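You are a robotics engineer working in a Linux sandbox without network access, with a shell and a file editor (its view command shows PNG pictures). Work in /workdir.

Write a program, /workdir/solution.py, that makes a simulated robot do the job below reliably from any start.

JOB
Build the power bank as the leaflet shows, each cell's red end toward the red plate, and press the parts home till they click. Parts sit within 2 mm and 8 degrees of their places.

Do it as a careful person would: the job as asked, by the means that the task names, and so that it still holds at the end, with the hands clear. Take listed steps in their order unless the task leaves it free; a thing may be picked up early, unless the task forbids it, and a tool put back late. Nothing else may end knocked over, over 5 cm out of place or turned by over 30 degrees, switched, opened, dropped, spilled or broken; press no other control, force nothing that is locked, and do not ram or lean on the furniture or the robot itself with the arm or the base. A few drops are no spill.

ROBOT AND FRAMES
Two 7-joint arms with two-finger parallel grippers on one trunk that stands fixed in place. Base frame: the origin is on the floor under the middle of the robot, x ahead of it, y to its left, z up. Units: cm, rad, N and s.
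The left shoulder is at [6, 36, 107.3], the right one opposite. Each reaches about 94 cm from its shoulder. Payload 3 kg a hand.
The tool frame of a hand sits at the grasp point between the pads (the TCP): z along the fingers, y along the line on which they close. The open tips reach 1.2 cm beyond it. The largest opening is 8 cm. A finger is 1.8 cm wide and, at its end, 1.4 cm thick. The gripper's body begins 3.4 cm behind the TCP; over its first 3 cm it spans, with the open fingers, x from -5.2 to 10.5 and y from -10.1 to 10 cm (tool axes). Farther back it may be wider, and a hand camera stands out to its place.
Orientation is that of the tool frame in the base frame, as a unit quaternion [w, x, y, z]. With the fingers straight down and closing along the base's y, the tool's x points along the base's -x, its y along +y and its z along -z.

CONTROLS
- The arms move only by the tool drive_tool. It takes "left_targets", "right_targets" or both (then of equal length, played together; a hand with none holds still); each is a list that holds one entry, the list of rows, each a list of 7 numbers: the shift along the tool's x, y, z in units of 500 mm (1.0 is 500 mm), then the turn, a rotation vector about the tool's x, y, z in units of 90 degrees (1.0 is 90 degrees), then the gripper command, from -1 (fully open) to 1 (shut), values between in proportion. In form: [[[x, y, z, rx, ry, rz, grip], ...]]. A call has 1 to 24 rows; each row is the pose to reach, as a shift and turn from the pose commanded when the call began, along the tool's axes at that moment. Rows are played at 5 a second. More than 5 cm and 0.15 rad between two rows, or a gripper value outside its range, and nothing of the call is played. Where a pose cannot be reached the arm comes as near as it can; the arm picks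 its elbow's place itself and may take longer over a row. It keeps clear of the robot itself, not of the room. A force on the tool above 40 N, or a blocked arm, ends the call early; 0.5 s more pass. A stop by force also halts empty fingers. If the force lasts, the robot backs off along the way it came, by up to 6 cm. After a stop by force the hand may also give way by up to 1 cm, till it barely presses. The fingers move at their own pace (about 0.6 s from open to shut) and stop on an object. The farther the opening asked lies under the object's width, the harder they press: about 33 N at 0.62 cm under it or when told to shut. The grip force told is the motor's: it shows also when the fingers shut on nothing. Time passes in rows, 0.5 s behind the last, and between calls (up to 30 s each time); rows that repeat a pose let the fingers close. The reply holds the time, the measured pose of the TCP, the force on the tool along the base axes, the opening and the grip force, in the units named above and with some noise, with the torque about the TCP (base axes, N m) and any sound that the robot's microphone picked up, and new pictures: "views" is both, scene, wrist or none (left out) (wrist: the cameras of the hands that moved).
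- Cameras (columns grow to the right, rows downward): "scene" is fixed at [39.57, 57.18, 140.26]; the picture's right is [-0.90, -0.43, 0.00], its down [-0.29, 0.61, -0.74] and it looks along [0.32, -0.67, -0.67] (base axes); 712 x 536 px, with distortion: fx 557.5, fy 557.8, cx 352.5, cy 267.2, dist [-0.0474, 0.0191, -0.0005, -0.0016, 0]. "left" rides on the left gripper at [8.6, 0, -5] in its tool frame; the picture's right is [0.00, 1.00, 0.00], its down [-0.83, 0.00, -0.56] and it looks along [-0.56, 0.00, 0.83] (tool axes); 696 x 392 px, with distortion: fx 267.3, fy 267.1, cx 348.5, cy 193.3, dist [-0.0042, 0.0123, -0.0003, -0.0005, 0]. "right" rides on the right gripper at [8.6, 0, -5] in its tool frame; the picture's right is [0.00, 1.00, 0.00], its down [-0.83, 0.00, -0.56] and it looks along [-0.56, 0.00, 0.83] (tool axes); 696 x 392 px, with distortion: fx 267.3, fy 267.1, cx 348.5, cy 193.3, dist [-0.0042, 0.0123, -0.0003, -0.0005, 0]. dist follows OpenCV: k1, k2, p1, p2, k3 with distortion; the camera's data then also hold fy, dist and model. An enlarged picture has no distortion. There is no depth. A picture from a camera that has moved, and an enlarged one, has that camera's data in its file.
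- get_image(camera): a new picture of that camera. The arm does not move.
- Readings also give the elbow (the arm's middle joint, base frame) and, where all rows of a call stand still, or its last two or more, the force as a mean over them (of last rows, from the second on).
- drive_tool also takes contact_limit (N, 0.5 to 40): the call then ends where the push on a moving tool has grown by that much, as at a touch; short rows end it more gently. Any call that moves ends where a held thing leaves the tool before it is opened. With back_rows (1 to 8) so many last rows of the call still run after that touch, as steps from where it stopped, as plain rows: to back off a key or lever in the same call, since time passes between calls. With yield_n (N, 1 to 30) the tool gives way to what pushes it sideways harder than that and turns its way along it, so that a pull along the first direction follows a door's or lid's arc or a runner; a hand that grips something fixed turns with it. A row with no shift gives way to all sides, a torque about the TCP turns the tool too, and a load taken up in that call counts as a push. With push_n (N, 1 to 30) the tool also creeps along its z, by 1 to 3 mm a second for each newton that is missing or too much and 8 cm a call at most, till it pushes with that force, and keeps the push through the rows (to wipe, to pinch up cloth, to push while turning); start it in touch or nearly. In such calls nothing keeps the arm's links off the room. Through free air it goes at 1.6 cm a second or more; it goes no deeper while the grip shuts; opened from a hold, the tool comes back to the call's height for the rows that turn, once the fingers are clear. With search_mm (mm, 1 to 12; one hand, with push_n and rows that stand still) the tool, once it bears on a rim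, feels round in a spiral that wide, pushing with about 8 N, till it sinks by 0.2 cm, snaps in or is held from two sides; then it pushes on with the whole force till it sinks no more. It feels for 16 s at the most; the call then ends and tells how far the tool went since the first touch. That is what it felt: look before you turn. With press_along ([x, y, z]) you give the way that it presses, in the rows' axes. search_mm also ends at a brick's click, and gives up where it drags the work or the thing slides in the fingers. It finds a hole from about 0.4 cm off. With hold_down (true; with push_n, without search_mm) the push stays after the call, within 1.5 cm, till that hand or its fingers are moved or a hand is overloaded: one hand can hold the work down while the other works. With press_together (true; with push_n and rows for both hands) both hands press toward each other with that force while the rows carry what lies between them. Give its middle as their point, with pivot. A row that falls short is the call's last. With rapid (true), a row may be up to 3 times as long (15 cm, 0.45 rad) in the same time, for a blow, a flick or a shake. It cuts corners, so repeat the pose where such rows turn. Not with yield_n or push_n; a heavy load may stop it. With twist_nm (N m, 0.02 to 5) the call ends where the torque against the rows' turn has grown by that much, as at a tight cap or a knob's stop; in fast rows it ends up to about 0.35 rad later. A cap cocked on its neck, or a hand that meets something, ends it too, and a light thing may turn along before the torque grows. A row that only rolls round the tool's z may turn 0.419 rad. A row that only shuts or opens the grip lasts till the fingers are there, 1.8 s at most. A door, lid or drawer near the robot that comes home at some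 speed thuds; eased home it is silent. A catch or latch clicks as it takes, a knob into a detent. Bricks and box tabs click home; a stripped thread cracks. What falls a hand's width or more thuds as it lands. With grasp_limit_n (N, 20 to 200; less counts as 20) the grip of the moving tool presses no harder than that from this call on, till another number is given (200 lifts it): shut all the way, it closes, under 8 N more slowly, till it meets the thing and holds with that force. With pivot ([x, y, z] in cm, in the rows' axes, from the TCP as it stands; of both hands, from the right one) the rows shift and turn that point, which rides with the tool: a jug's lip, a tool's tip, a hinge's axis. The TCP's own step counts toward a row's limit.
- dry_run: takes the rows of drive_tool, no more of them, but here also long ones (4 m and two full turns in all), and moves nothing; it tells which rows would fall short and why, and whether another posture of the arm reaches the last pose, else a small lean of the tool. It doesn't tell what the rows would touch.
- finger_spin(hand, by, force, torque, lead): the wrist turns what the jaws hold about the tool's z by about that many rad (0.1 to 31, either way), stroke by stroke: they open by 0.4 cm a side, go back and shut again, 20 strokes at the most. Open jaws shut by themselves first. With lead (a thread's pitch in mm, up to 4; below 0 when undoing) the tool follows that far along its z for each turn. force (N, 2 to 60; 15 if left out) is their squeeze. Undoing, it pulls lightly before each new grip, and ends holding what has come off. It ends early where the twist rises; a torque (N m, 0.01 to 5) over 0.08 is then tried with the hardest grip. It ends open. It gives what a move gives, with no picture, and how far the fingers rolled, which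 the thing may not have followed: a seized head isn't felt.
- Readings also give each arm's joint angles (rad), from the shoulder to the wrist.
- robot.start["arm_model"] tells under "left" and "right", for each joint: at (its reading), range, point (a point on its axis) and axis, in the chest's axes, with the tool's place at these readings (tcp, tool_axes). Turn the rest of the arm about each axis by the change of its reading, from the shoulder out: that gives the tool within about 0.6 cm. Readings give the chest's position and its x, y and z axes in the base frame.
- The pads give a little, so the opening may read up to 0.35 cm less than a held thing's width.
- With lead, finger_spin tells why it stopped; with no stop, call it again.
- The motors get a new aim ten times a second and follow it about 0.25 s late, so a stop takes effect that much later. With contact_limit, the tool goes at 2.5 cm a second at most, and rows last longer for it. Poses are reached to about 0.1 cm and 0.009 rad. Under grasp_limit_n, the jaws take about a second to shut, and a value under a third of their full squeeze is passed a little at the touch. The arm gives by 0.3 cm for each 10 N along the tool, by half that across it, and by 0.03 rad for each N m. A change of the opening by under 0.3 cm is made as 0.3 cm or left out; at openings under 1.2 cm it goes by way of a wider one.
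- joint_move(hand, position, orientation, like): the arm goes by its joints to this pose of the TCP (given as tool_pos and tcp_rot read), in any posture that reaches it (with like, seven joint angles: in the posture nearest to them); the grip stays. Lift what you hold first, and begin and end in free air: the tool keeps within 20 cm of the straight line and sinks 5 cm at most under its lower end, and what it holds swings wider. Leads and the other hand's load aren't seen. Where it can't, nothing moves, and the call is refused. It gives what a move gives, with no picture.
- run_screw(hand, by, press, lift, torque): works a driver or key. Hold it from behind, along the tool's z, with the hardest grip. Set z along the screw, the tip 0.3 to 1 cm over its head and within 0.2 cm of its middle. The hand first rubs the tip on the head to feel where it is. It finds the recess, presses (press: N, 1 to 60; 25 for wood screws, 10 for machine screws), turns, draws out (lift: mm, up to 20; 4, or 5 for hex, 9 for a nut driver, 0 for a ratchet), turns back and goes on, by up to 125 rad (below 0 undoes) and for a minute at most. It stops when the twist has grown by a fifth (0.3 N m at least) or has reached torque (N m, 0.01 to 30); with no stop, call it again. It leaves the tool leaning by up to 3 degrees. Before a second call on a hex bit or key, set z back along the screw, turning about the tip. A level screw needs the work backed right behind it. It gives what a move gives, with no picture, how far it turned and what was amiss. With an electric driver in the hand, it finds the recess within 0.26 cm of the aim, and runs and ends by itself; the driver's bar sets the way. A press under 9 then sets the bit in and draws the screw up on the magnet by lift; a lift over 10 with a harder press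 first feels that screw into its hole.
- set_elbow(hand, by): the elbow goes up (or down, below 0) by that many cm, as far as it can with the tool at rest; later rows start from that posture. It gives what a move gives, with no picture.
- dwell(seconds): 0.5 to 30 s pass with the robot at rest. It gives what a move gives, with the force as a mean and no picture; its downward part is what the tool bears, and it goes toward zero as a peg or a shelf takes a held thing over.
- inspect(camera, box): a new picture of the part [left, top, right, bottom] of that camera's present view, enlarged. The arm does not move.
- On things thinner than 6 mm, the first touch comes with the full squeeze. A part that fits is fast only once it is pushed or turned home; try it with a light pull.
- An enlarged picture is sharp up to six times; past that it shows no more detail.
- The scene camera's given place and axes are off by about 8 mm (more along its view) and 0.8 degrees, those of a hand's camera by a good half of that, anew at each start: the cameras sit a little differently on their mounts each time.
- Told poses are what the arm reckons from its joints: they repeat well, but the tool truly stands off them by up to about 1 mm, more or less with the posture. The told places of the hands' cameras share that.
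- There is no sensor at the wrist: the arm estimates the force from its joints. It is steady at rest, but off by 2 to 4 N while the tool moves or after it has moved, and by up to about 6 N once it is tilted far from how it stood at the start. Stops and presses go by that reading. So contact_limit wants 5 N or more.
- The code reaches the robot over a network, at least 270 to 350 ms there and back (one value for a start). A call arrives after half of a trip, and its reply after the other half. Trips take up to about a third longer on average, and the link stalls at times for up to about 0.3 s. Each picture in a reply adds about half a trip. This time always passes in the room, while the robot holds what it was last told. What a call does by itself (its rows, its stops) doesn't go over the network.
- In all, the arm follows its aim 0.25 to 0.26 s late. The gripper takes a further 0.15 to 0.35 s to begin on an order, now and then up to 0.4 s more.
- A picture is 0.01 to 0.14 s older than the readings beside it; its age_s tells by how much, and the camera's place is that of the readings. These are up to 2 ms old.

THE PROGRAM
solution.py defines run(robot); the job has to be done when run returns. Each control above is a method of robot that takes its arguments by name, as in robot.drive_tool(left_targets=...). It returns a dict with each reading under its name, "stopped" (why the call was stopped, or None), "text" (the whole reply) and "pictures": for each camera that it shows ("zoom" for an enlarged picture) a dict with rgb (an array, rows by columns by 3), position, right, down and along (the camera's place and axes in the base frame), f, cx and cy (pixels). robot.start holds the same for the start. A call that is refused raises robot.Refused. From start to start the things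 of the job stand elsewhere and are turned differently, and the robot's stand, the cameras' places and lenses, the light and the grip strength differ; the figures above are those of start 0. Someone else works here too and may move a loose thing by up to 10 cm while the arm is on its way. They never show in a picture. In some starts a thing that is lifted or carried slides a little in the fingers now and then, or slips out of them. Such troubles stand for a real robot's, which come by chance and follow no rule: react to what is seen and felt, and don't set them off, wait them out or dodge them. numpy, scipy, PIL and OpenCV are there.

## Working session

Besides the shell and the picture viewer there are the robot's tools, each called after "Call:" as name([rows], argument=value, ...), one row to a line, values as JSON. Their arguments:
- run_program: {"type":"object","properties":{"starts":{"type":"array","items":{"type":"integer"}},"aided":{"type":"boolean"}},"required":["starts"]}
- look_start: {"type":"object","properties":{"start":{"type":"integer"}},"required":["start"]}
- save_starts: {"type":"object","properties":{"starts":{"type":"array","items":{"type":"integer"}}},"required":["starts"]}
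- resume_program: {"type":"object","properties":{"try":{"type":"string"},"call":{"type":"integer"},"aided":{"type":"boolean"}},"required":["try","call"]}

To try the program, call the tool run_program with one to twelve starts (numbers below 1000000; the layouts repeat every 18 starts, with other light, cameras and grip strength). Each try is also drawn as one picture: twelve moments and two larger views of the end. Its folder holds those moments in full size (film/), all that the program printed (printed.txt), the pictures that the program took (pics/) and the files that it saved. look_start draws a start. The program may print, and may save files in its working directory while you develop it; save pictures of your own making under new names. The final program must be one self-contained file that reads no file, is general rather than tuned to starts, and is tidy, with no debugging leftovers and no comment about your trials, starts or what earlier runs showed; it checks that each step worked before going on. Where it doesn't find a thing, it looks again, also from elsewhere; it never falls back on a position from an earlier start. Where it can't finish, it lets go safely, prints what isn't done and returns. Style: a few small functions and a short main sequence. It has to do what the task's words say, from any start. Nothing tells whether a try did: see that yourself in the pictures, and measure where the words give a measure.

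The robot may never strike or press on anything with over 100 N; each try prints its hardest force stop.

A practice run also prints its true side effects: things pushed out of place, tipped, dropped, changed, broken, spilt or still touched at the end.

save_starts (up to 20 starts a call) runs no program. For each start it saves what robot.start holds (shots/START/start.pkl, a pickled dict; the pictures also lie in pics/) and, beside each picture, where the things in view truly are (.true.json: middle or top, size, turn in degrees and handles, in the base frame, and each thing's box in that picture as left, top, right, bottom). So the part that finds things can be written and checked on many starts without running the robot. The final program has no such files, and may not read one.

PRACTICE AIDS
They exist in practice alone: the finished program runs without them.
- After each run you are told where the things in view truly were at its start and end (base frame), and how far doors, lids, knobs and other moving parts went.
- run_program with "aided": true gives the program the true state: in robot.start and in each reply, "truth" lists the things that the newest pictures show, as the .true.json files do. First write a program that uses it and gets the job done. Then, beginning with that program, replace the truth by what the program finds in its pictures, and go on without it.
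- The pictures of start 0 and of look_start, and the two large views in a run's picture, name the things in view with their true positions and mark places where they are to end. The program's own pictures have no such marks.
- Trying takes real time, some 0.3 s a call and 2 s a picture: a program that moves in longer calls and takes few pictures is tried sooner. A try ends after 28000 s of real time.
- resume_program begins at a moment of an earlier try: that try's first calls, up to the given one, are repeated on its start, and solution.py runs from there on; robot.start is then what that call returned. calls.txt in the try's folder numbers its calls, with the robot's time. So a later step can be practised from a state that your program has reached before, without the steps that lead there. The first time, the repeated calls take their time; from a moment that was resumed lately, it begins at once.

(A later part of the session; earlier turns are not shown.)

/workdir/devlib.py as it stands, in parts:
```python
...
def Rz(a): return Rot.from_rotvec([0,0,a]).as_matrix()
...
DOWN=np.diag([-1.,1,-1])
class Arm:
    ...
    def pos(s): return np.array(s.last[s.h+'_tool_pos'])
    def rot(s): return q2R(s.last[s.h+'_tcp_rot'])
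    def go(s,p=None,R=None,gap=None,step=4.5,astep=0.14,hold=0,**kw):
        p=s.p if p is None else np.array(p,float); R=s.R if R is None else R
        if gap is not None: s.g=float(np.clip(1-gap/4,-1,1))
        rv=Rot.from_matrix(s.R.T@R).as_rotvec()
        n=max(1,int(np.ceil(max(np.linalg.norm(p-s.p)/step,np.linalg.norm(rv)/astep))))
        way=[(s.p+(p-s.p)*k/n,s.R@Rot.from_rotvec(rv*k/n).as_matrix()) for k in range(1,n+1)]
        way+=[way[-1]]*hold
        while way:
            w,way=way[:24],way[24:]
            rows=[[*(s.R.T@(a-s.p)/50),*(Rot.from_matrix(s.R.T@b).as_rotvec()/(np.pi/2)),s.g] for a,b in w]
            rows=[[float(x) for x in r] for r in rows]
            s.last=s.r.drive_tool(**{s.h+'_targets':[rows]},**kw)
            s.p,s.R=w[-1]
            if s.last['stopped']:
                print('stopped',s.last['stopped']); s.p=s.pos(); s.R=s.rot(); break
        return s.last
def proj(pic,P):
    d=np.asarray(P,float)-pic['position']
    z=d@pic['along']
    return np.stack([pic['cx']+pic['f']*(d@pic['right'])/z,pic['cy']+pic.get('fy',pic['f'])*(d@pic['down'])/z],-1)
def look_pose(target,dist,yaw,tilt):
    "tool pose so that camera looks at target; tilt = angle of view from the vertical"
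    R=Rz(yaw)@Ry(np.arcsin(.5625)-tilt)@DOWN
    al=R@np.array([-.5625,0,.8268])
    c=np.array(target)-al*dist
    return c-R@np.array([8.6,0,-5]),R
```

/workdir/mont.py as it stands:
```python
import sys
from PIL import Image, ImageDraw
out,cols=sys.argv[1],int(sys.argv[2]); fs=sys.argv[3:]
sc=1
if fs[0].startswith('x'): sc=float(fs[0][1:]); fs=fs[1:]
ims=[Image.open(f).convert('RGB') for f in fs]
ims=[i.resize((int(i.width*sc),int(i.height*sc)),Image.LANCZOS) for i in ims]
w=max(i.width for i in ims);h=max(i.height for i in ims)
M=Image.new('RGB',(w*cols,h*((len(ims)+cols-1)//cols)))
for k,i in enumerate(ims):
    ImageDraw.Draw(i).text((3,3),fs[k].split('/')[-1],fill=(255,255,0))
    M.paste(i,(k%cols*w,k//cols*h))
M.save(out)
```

View /workdir/pics/leaf1.png

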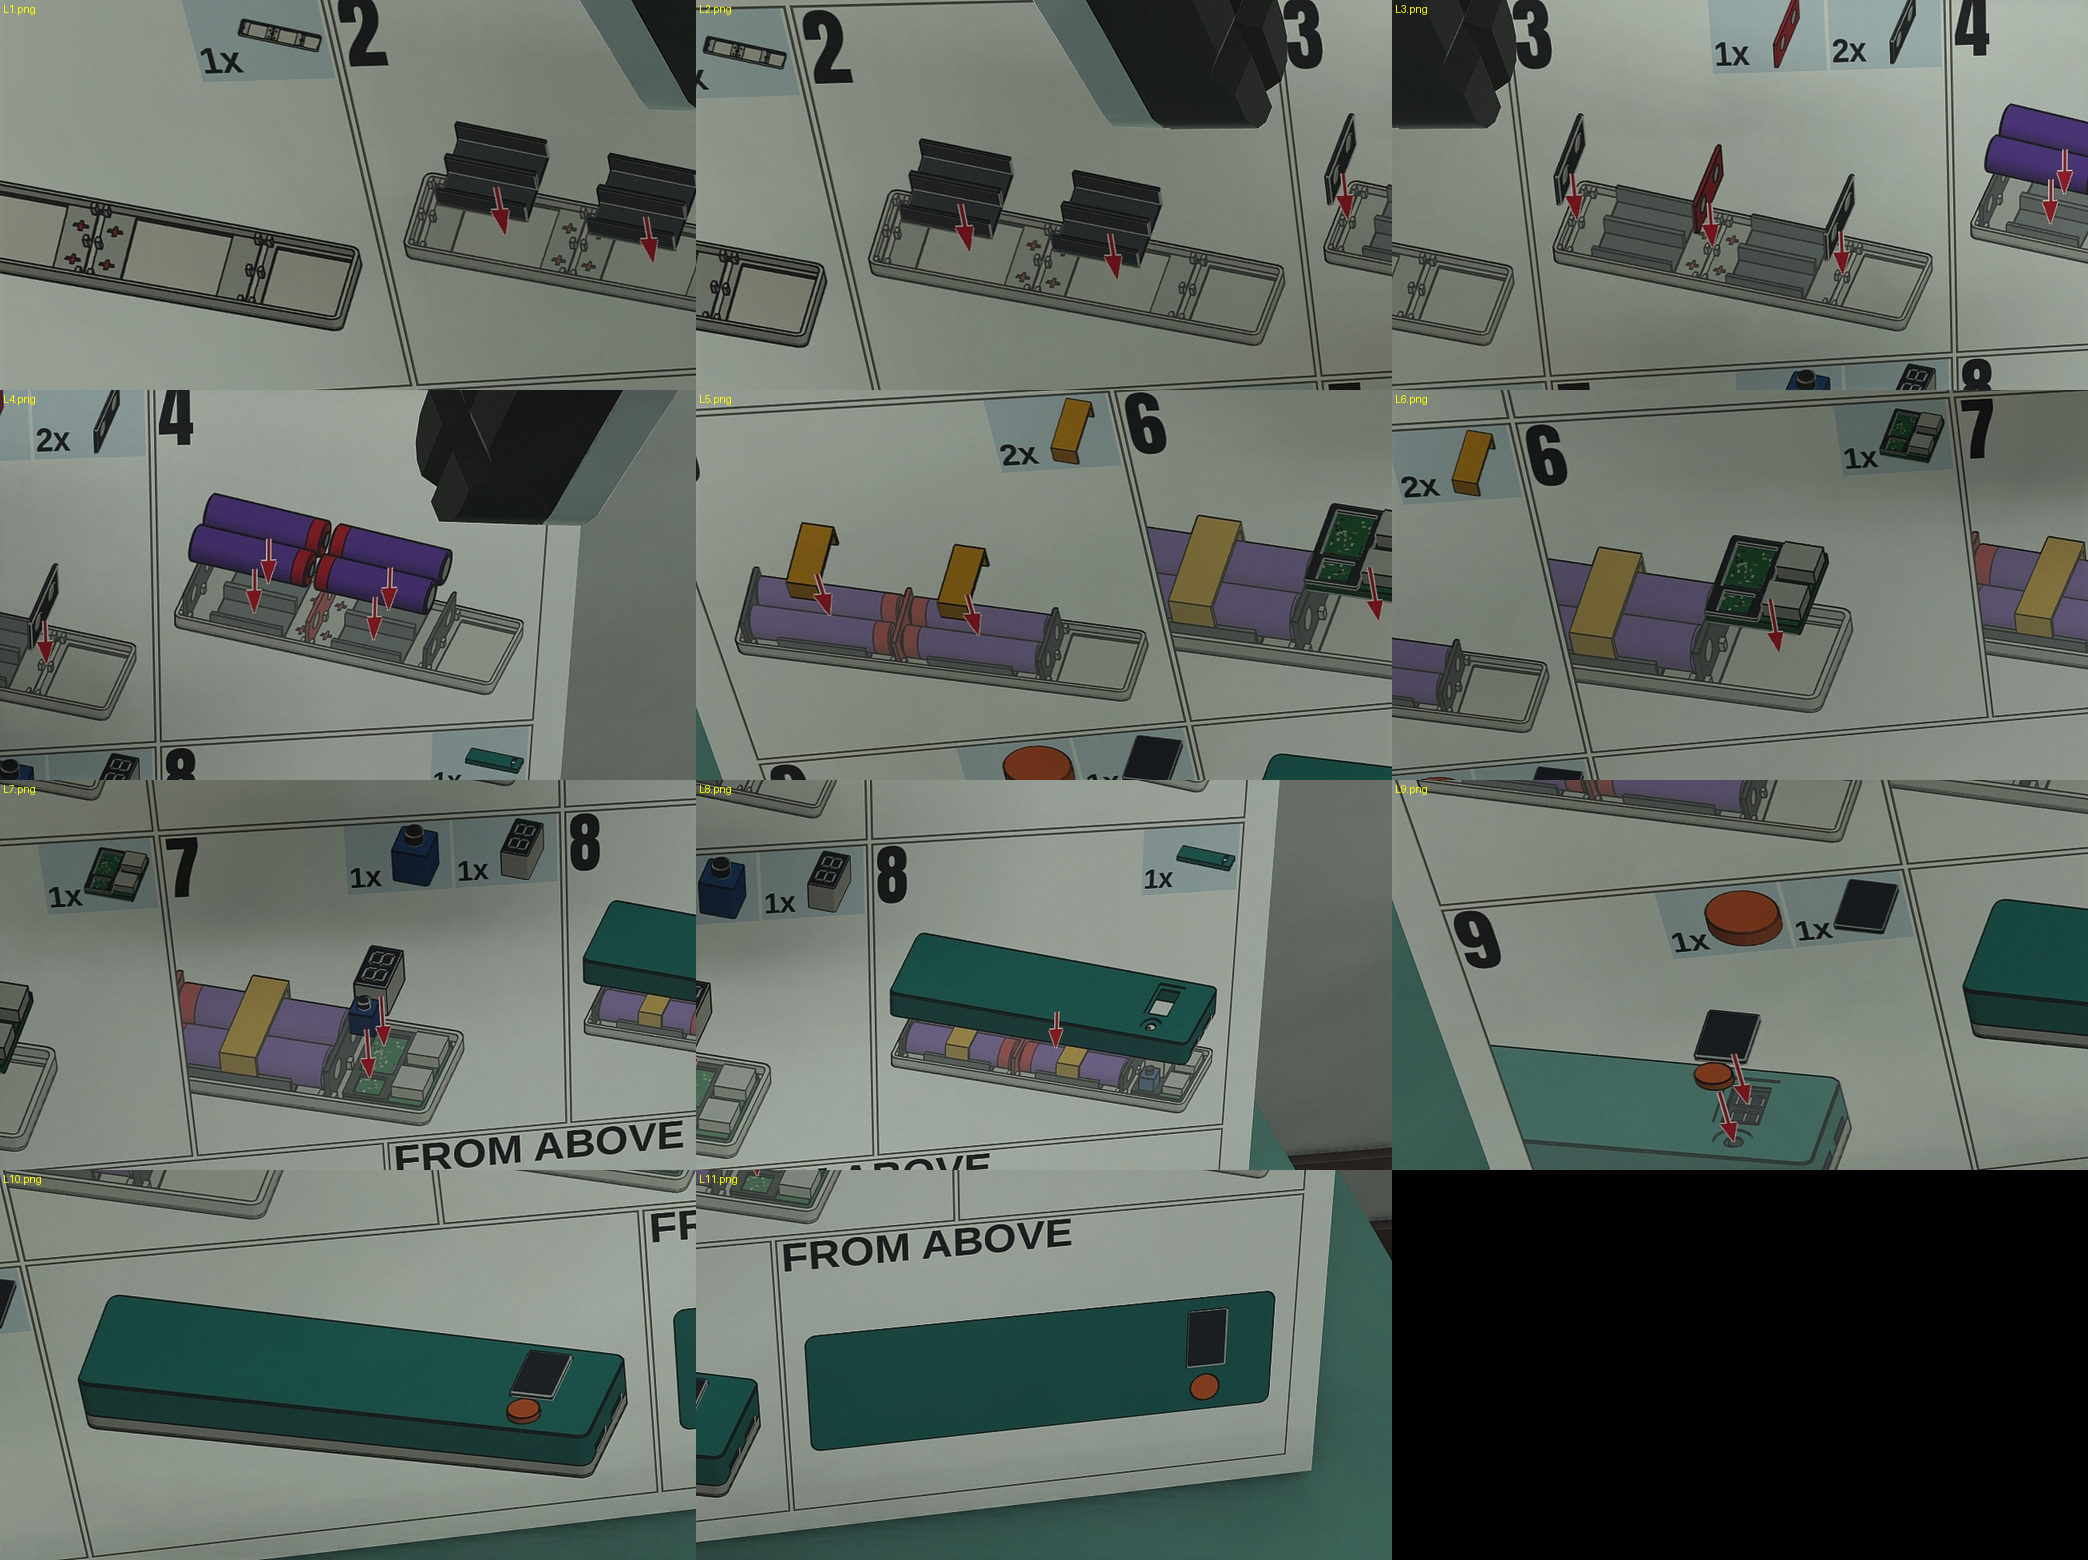

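```bash
cd /workdir/runs/004_start4; python3 ../../mont.py ../../pics/p1.png 3 casea?.png caseb?.png plates?.png cradle?.png;  python3 ../../mont.py ../../pics/p2.png 3 clamp?.png meter?.png switch?.png board?.png; python3 ../../mont.py ../../pics/p3.png 3 small?.png lid?.png
```

```text
(no output)
```

View /workdir/pics/p1.png

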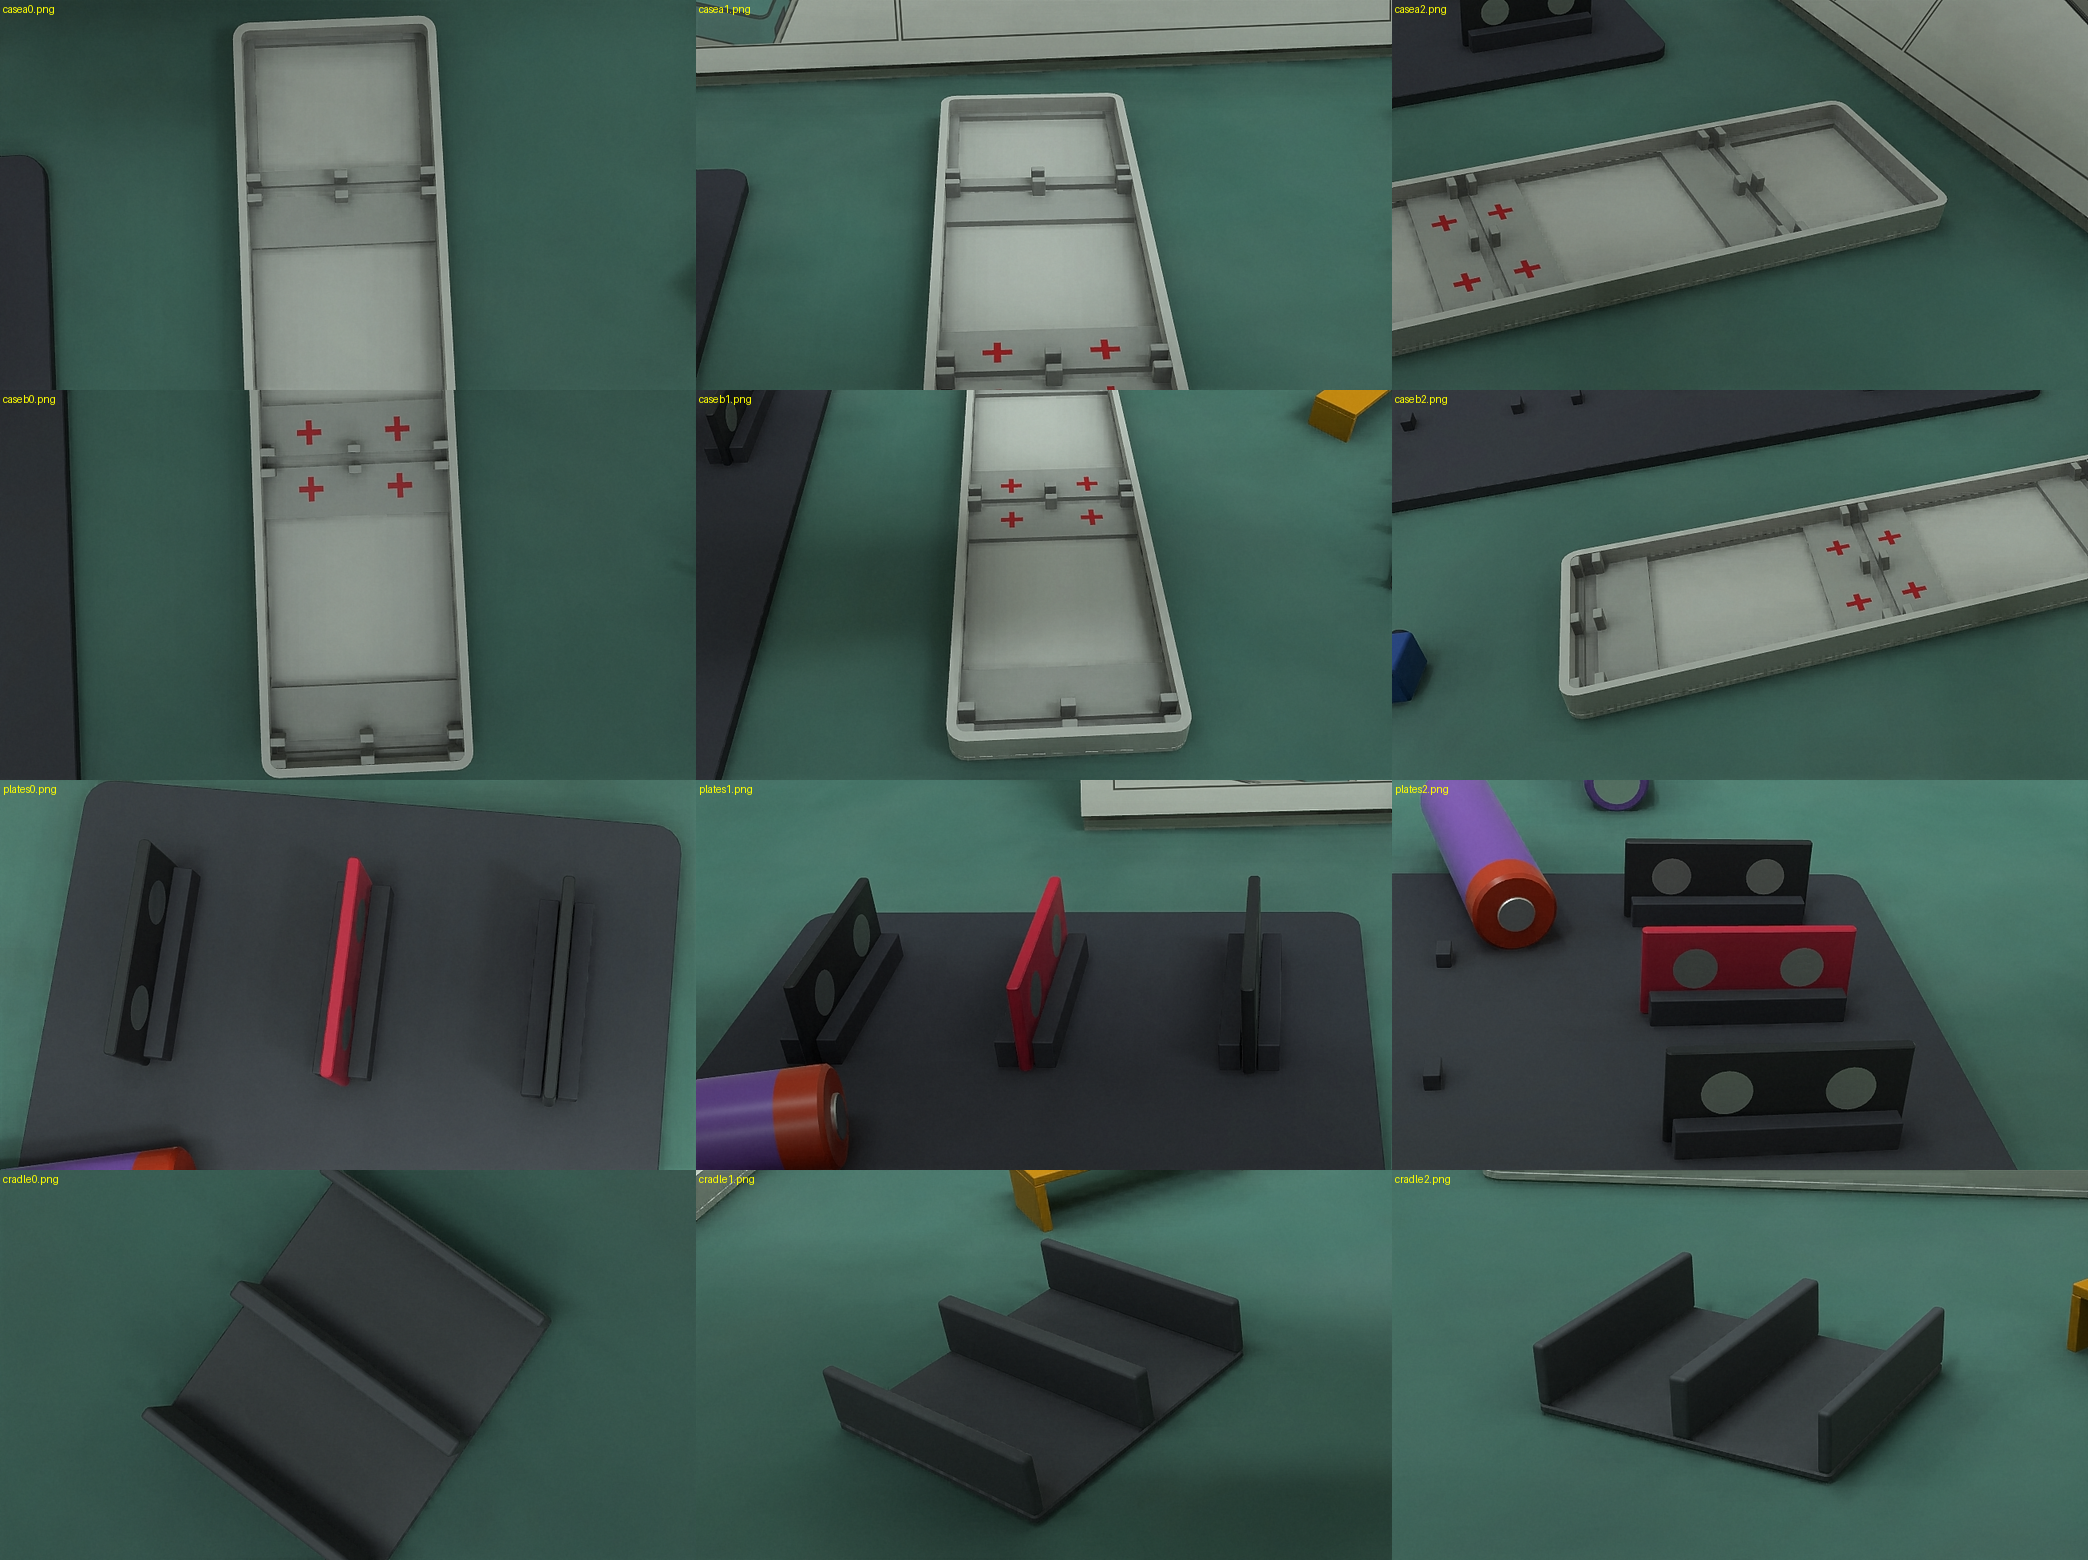

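View /workdir/pics/p2.png

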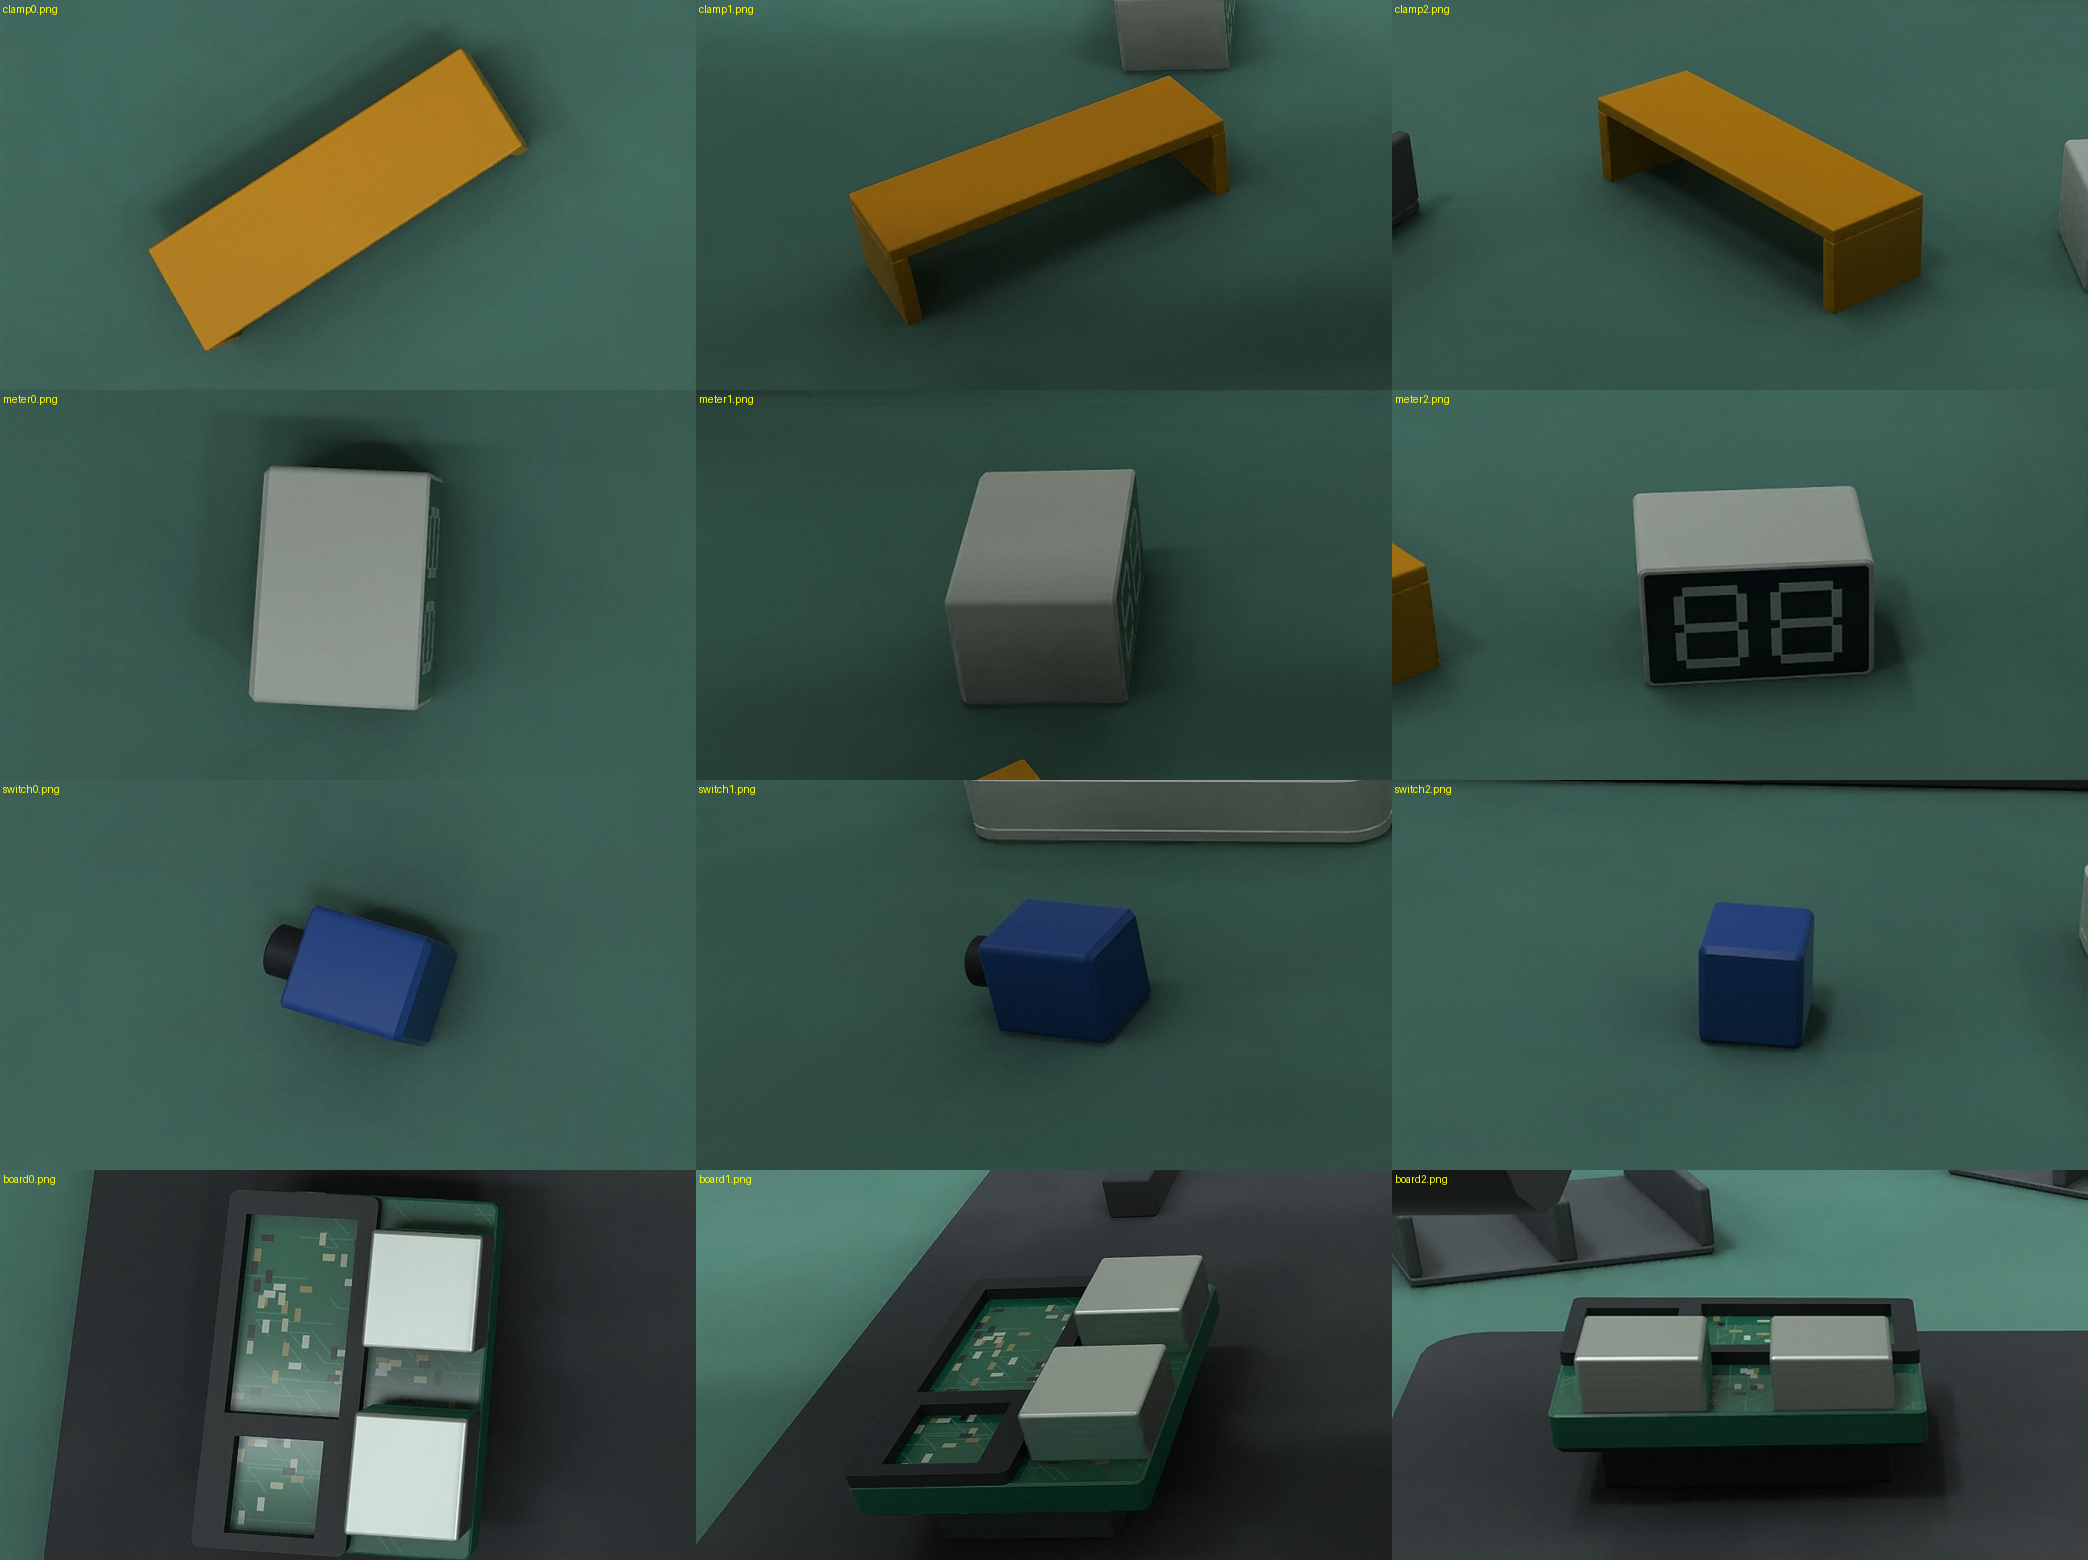

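View /workdir/pics/p3.png

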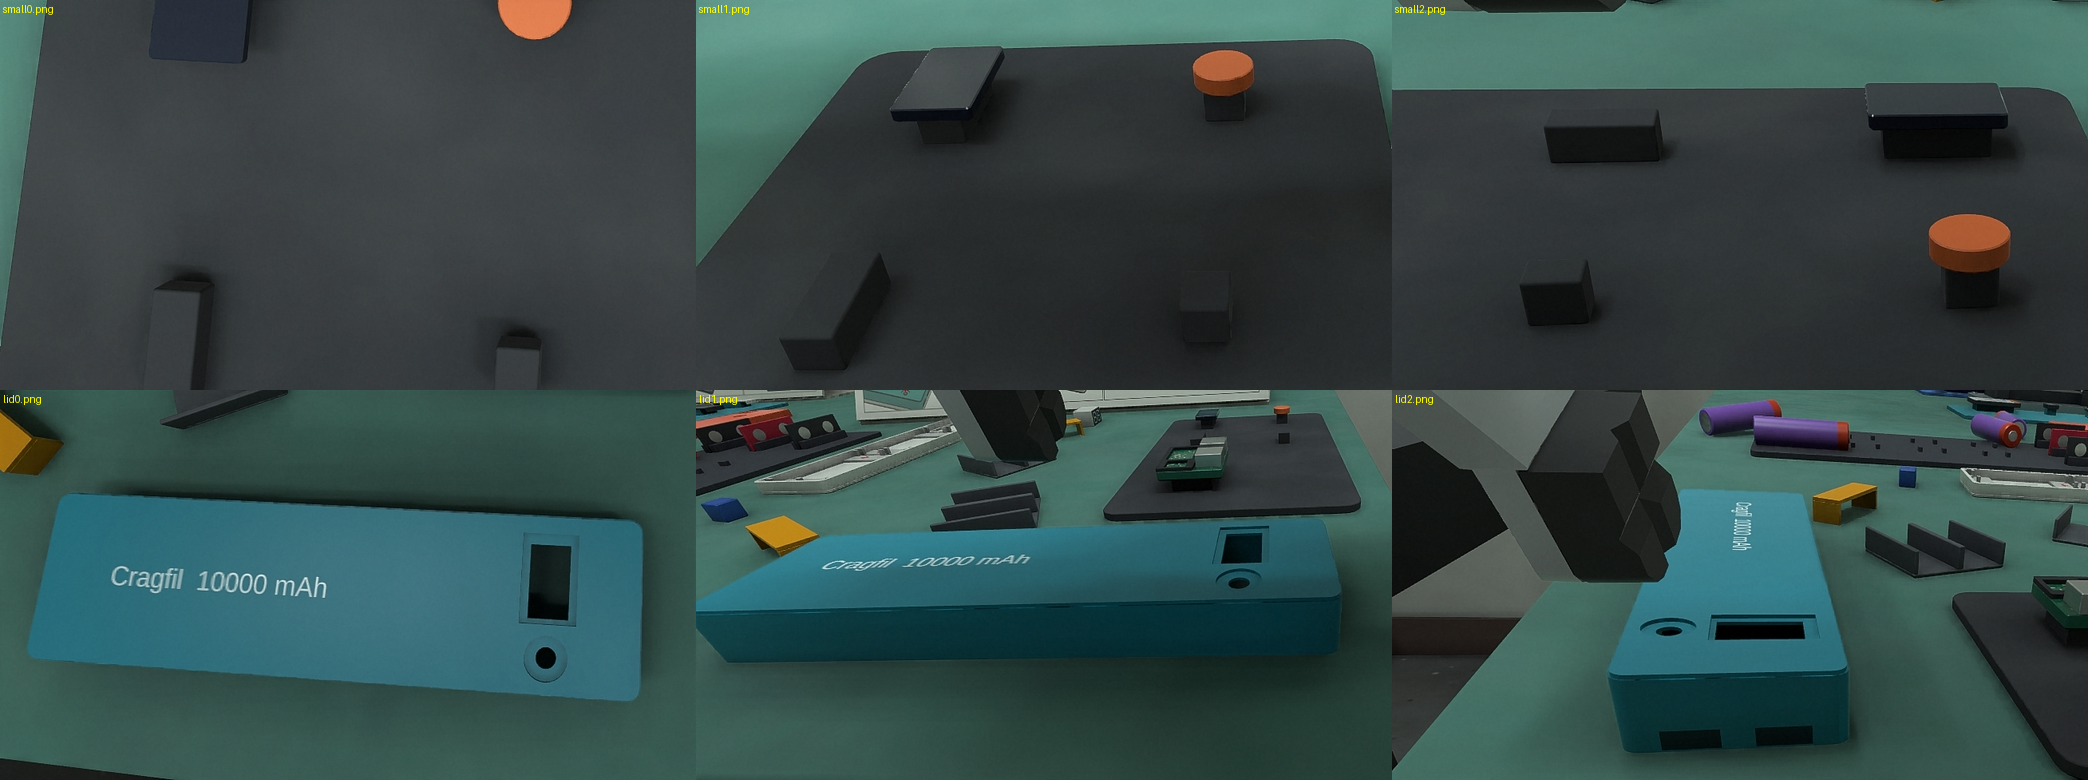

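```bash
cd /workdir
for f in runs/003_start4/pics/0*zoom.json; do cut -c1-140 $f; echo; done
python3 - <<'E'
import re
s=open('/workdir/devlib.py').read()
s=s.replace("""            if s.last['stopped']:""","""            if np.linalg.norm(s.pos()-s.p)>0.6 and not s.last['stopped']: print('SHORT',s.p,s.pos(),s.last['text'][:300],'...',s.last['text'][-300:]); s.p=s.pos(); s.R=s.rot()
            if s.last['stopped']:""")
s+='''
def zb(robot,box,name,cam='right'):
    z=robot.inspect(camera=cam,box=[int(b) for b in box])
    pic=z['pictures']['zoom']; pic['reply']={k:v for k,v in z.items() if k!='pictures'}; pic['cam']=cam
    pickle.dump(pic,open(name+'.pkl','wb'))
    cv2.imwrite(name+'.png',pic['rgb'][:,:,::-1])
    return pic
def campic(robot,A):
    pic=dict(robot.start['pictures'][A.h]); R=A.rot()
    pic.update(position=A.pos()+R@[8.6,0,-5.1],right=R@[0,1,0],down=R@[-.8268,0,-.5625],along=R@[-.5625,0,.8268]); return pic
def zoom(robot,A,P,half,name):
    pic=campic(robot,A)
    u=proj(pic,P); d=(np.array(P)-pic['position'])@pic['along']; h=max(33,half*pic['f']/d)
    box=[max(0,u[0]-h*1.77),max(0,u[1]-h),min(696,u[0]+h*1.77),min(392,u[1]+h)]
    return zb(robot,box,name,A.h)
def err(A): return np.round((A.pos()-A.p)*10,2), np.round(Rot.from_matrix(A.rot()@A.R.T).as_rotvec()*1000,1), A.last[A.h+'_contact_force']
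'''
open('/workdir/devlib.py','w').write(s)
E
cat devlib.py > solution.py; cat >> solution.py <<'E'
def run(robot):
    A=Arm(robot,'right');B=Arm(robot,'left')
    A.go([50,-15,90],DOWN); print('arrive',err(A))
    for i in range(5):
        A.last=robot.dwell(seconds=0.5); print(A.last['time_s'],err(A))
    for d in ([.03,0,0],[.03,0,0],[.03,0,0],[0,.03,0],[0,.03,0],[0,-.1,0],[0,0,-.1],[0,0,-1],[0,0,-1],[0,0,1],[2,0,0],[0,2,0]):
        A.go(A.p+d); print(d,err(A))
        A.last=robot.dwell(seconds=1); print('    ',err(A))
    print(A.last['text'])
    zb(robot,[100,260,300,392],'fl8'); zb(robot,[400,260,600,392],'fr8')
    A.go(gap=3,hold=5); zb(robot,[230,260,466,392],'f3')
    A.go(gap=0,hold=5); zb(robot,[230,260,466,392],'f0')
    A.go([50,-10,105],gap=2,hold=5)
    # the left camera looks at the right hand from three sides
    T=np.array([50,-10,105.])
    p,R=look_pose(T,28,-np.pi/2,np.pi/2)
    B.go([50,25,105]); B.go(p,R,hold=3)
    zoom(robot,B,T+[0,0,1],3,'side'); zoom(robot,B,T+[0,0,9],13,'sidew')
    A.go(R=Rz(np.pi/2)@DOWN,hold=3)
    zoom(robot,B,T+[0,0,1],3,'front'); zoom(robot,B,T+[0,0,9],13,'frontw')
    A.go(R=Rz(np.pi/5)@DOWN,gap=6,hold=3)
    zoom(robot,B,T+[0,0,1],3,'obl')
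E
```

```text
{"position": [61.42, -8.14, 103.93], "right": [0.0025, 1.0, 0.001], "down": [0.6597, -0.0025, 0.7516], "along": [0.7516, -0.0012, -0.6597], 

{"position": [61.42, -8.14, 103.94], "right": [0.0026, 1.0, 0.001], "down": [0.6596, -0.0026, 0.7516], "along": [0.7516, -0.0013, -0.6596], 

{"position": [61.42, -8.14, 103.94], "right": [0.0025, 1.0, 0.001], "down": [0.6596, -0.0025, 0.7516], "along": [0.7516, -0.0013, -0.6597], 

{"position": [61.42, -8.14, 103.93], "right": [0.0026, 1.0, 0.001], "down": [0.6597, -0.0025, 0.7515], "along": [0.7515, -0.0013, -0.6597], 

{"position": [61.42, -8.14, 103.93], "right": [0.0026, 1.0, 0.001], "down": [0.6597, -0.0025, 0.7515], "along": [0.7515, -0.0013, -0.6597], 

{"position": [61.42, -8.14, 103.94], "right": [0.0026, 1.0, 0.001], "down": [0.6597, -0.0025, 0.7516], "along": [0.7516, -0.0013, -0.6597], 

{"position": [61.42, -8.14, 103.94], "right": [0.0026, 1.0, 0.001], "down": [0.6597, -0.0025, 0.7516], "along": [0.7516, -0.0013, -0.6597], 

{"position": [61.42, -8.14, 103.94], "right": [0.0026, 1.0, 0.001], "down": [0.6596, -0.0025, 0.7516], "along": [0.7516, -0.0013, -0.6597], 

{"position": [61.42, -8.14, 103.93], "right": [0.0025, 1.0, 0.001], "down": [0.6597, -0.0025, 0.7516], "along": [0.7516, -0.0013, -0.6597], 
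```

Call:
run_program(starts=[1])

```text
start 1: the program ran to its end; ended at 71 s after 46 calls; force stops 0; side effects: none; picture: runs/005_start1/film.png
truly, at the start (base frame, cm): power bank case middle [69.6, -3.8, 73.7], turned -92.0 degrees; minus plate middle [79.2, 20.3, 74.7], turned -96.0 degrees; plus plate middle [78.8, 16.2, 74.7], turned -96.0 degrees; minus plate middle [78.3, 12.0, 74.7], turned -96.0 degrees; cell cradle middle [60.8, -0.3, 73.9], turned -16.0 degrees; lithium cell middle [77.1, 0.7, 74.2], turned -78.0 degrees; lithium cell middle [80.7, 32.5, 74.2], turned -105.0 degrees; cell cradle middle [53.5, -0.7, 73.9], turned 177.0 degrees; lithium cell middle [56.3, 29.4, 74.2], turned 18.0 degrees; lithium cell middle [65.3, 28.8, 74.2], turned -99.0 degrees; control board middle [61.9, -19.0, 75.0], turned -93.0 degrees; cell clamp middle [84.9, 8.6, 73.9], turned 179.0 degrees; cell clamp middle [79.4, -10.9, 73.9], turned 14.0 degrees; charge meter middle [51.2, 6.5, 74.0], turned -176.0 degrees; switch block middle [62.0, -6.2, 73.8], turned 85.0 degrees; power bank lid middle [49.4, -17.8, 74.2], turned 89.0 degrees
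truly, at the end (base frame, cm): power bank case middle [69.6, -3.8, 73.7], turned -92.0 degrees; minus plate middle [79.2, 20.3, 74.7], turned -96.0 degrees; plus plate middle [78.8, 16.2, 74.7], turned -96.0 degrees; minus plate middle [78.3, 12.0, 74.7], turned -96.0 degrees; cell cradle middle [60.8, -0.3, 73.9], turned -16.0 degrees; lithium cell middle [77.1, 0.7, 74.2], turned -78.0 degrees; lithium cell middle [80.7, 32.5, 74.2], turned -105.0 degrees; cell cradle middle [53.5, -0.7, 73.9], turned 177.0 degrees; lithium cell middle [56.3, 29.4, 74.2], turned 18.0 degrees; lithium cell middle [65.3, 28.8, 74.2], turned -99.0 degrees; control board middle [61.9, -19.0, 75.0], turned -93.0 degrees; cell clamp middle [84.9, 8.6, 73.9], turned 179.0 degrees; cell clamp middle [79.4, -10.9, 73.9], turned 14.0 degrees; charge meter middle [51.2, 6.5, 74.0], turned -176.0 degrees; switch block middle [62.0, -6.2, 73.8], turned 85.0 degrees; power bank lid middle [49.4, -17.8, 74.2], turned 89.0 degrees
, -0.4])
[0.03, 0, 0] (array([-0.6,  0.2,  0.1]), array([ 0., -2.,  2.]), [0.6, 0.6, -0.4])
     (array([-0.6,  0.2,  0.1]), array([ 0., -2.,  2.]), [0.7, 0.6, -0.5])
[0.03, 0, 0] (array([0.3, 0.4, 0. ]), array([ 0., -2.,  2.]), [2.5, 0.0, -0.5])
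     (array([0.2, 0.3, 0.1]), array([ 0., -2.,  2.]), [2.4, 0.1, -0.5])
[0, 0.03, 0] (array([0.2, 0.1, 0.1]), array([ 0., -2.,  2.]), [2.4, 0.1, -0.5])
     (array([0.2, 0.1, 0.1]), array([ 0., -2.,  2.]), [2.3, 0.0, -0.4])
[0, 0.03, 0] (array([ 0.2, -0.2,  0.1]), array([ 0., -2.,  2.]), [2.4, 0.1, -0.5])
     (array([ 0.2, -0.2,  0.1]), array([ 0., -2.,  2.]), [2.4, 0.0, -0.4])
[0, -0.1, 0] (array([0.2, 0.8, 0.1]), array([ 0., -2.,  2.]), [2.4, 0.1, -0.4])
     (array([0.2, 0.8, 0.1]), array([ 0., -2.,  2.]), [2.4, 0.0, -0.4])
[0, 0, -0.1] (array([ 0.5, -0.2, -0.1]), array([ 0., -2.,  2.]), [1.0, 0.0, -0.5])
     (array([ 0.5, -0.2,  0. ]), array([ 0., -2.,  2.]), [0.9, 0.0, -0.5])
[0, 0, -1] (array([0.2, 0.5, 0.6]), array([ 0., -2., -0.]), [-0.4, -1.2, 1.9])
     (array([0.1, 0.3, 0.4]), array([ 0., -2.,  2.]), [-0.3, -1.5, 2.0])
[0, 0, -1] (array([0.1, 0.5, 0.1]), array([-0.,  0.,  2.]), [0.5, -0.9, -0.8])
     (array([0.2, 0.4, 0.2]), array([ 0., -2.,  2.]), [0.7, -1.0, -1.2])
[0, 0, 1] (array([0.1, 0.2, 0.5]), array([ 0., -2.,  2.]), [-1.2, -0.8, -0.9])
     (array([0.1, 0.3, 0.4]), array([ 0., -2.,  2.]), [-1.1, -0.8, -0.8])
[2, 0, 0] (array([0. , 0.2, 0.1]), array([-0.,  0.,  2.]), [-0.9, -1.1, 1.0])
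     (array([ 0. , -0.1,  0.2]), array([ 0., -2.,  2.]), [-0.8, -1.0, 0.6])
[0, 2, 0] (array([ 0. , -0.1,  0.3]), array([-2., -2., -0.]), [0.4, -0.9, -0.4])
     (array([ 0. , -0.2,  0.3]), array([ 0., -2., -0.]), [0.3, -0.6, -0.7])
time_s: 44.8
left_tool_pos: [57.85, 24.19, 102.16]
left_tcp_rot: [0.0, 0.001, 1.0, 0.0]
left_contact_force: [-0.3, 0.4, -0.5]
left_mean force: [-0.27, 0.38, -0.52]
left_moment: [0.01, 0.19, -0.14]
left_finger_gap: 7.99
left_gripper_force: 0.0
left_joint angles: [0.136, 0.007, 0.089, 2.194, -0.002, 0.941, 0.223]
left_elbow: [14.31, 34.11, 138.79]
right_tool_pos: [52.09, -13.06, 88.93]
right_tcp_rot: [0.001, 0.0, 1.0, 0.0]
right_contact_force: [0.3, -0.6, -0.7]
right_mean force: [0.32, -0.62, -0.72]
right_moment: [0.26, -0.23, 0.08]
right_finger_gap: 7.99
right_gripper_force: 0.1
right_joint angles: [0.286, 0.197, 0.173, 2.349, -0.059, 0.597, 0.504]
right_elbow: [19.22, -30.59, 136.72]
chest position: [0.0, -0.01, 107.3]
chest axes: [[1.0, 0.0, 0.0], [0.0, 1.0, 0.0], [0.0, 0.0, 1.0]]
```

```bash
cd /workdir/runs/005_start1; head -9 printed.txt; python3 ../../mont.py ../../pics/p1.png 3 fl8.png fr8.png f3.png f0.png side.png sidew.png front.png frontw.png obl.png
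```

```text
arrive (array([-0.4,  0.2, -0.1]), array([ 0., -4., -0.]), [0.9, 0.1, -0.1])
3.1 (array([0. , 0.2, 0. ]), array([ 0., -2.,  2.]), [0.7, 0.5, -0.4])
4.5 (array([0. , 0.2, 0.1]), array([ 0., -2.,  2.]), [0.8, 0.5, -0.4])
5.9 (array([0. , 0.2, 0.1]), array([ 0., -2.,  2.]), [0.7, 0.6, -0.4])
7.3 (array([0. , 0.2, 0.1]), array([ 0., -2.,  2.]), [0.8, 0.6, -0.4])
8.7 (array([0. , 0.2, 0.1]), array([ 0., -2.,  2.]), [0.7, 0.6, -0.5])
[0.03, 0, 0] (array([-0.3,  0.2,  0.1]), array([ 0., -2.,  2.]), [0.8, 0.6, -0.4])
     (array([-0.3,  0.2,  0.1]), array([ 0., -2.,  2.]), [0.7, 0.6, -0.4])
[0.03, 0, 0] (array([-0.6,  0.2,  0.1]), array([ 0., -2.,  2.]), [0.6, 0.6, -0.4])
```

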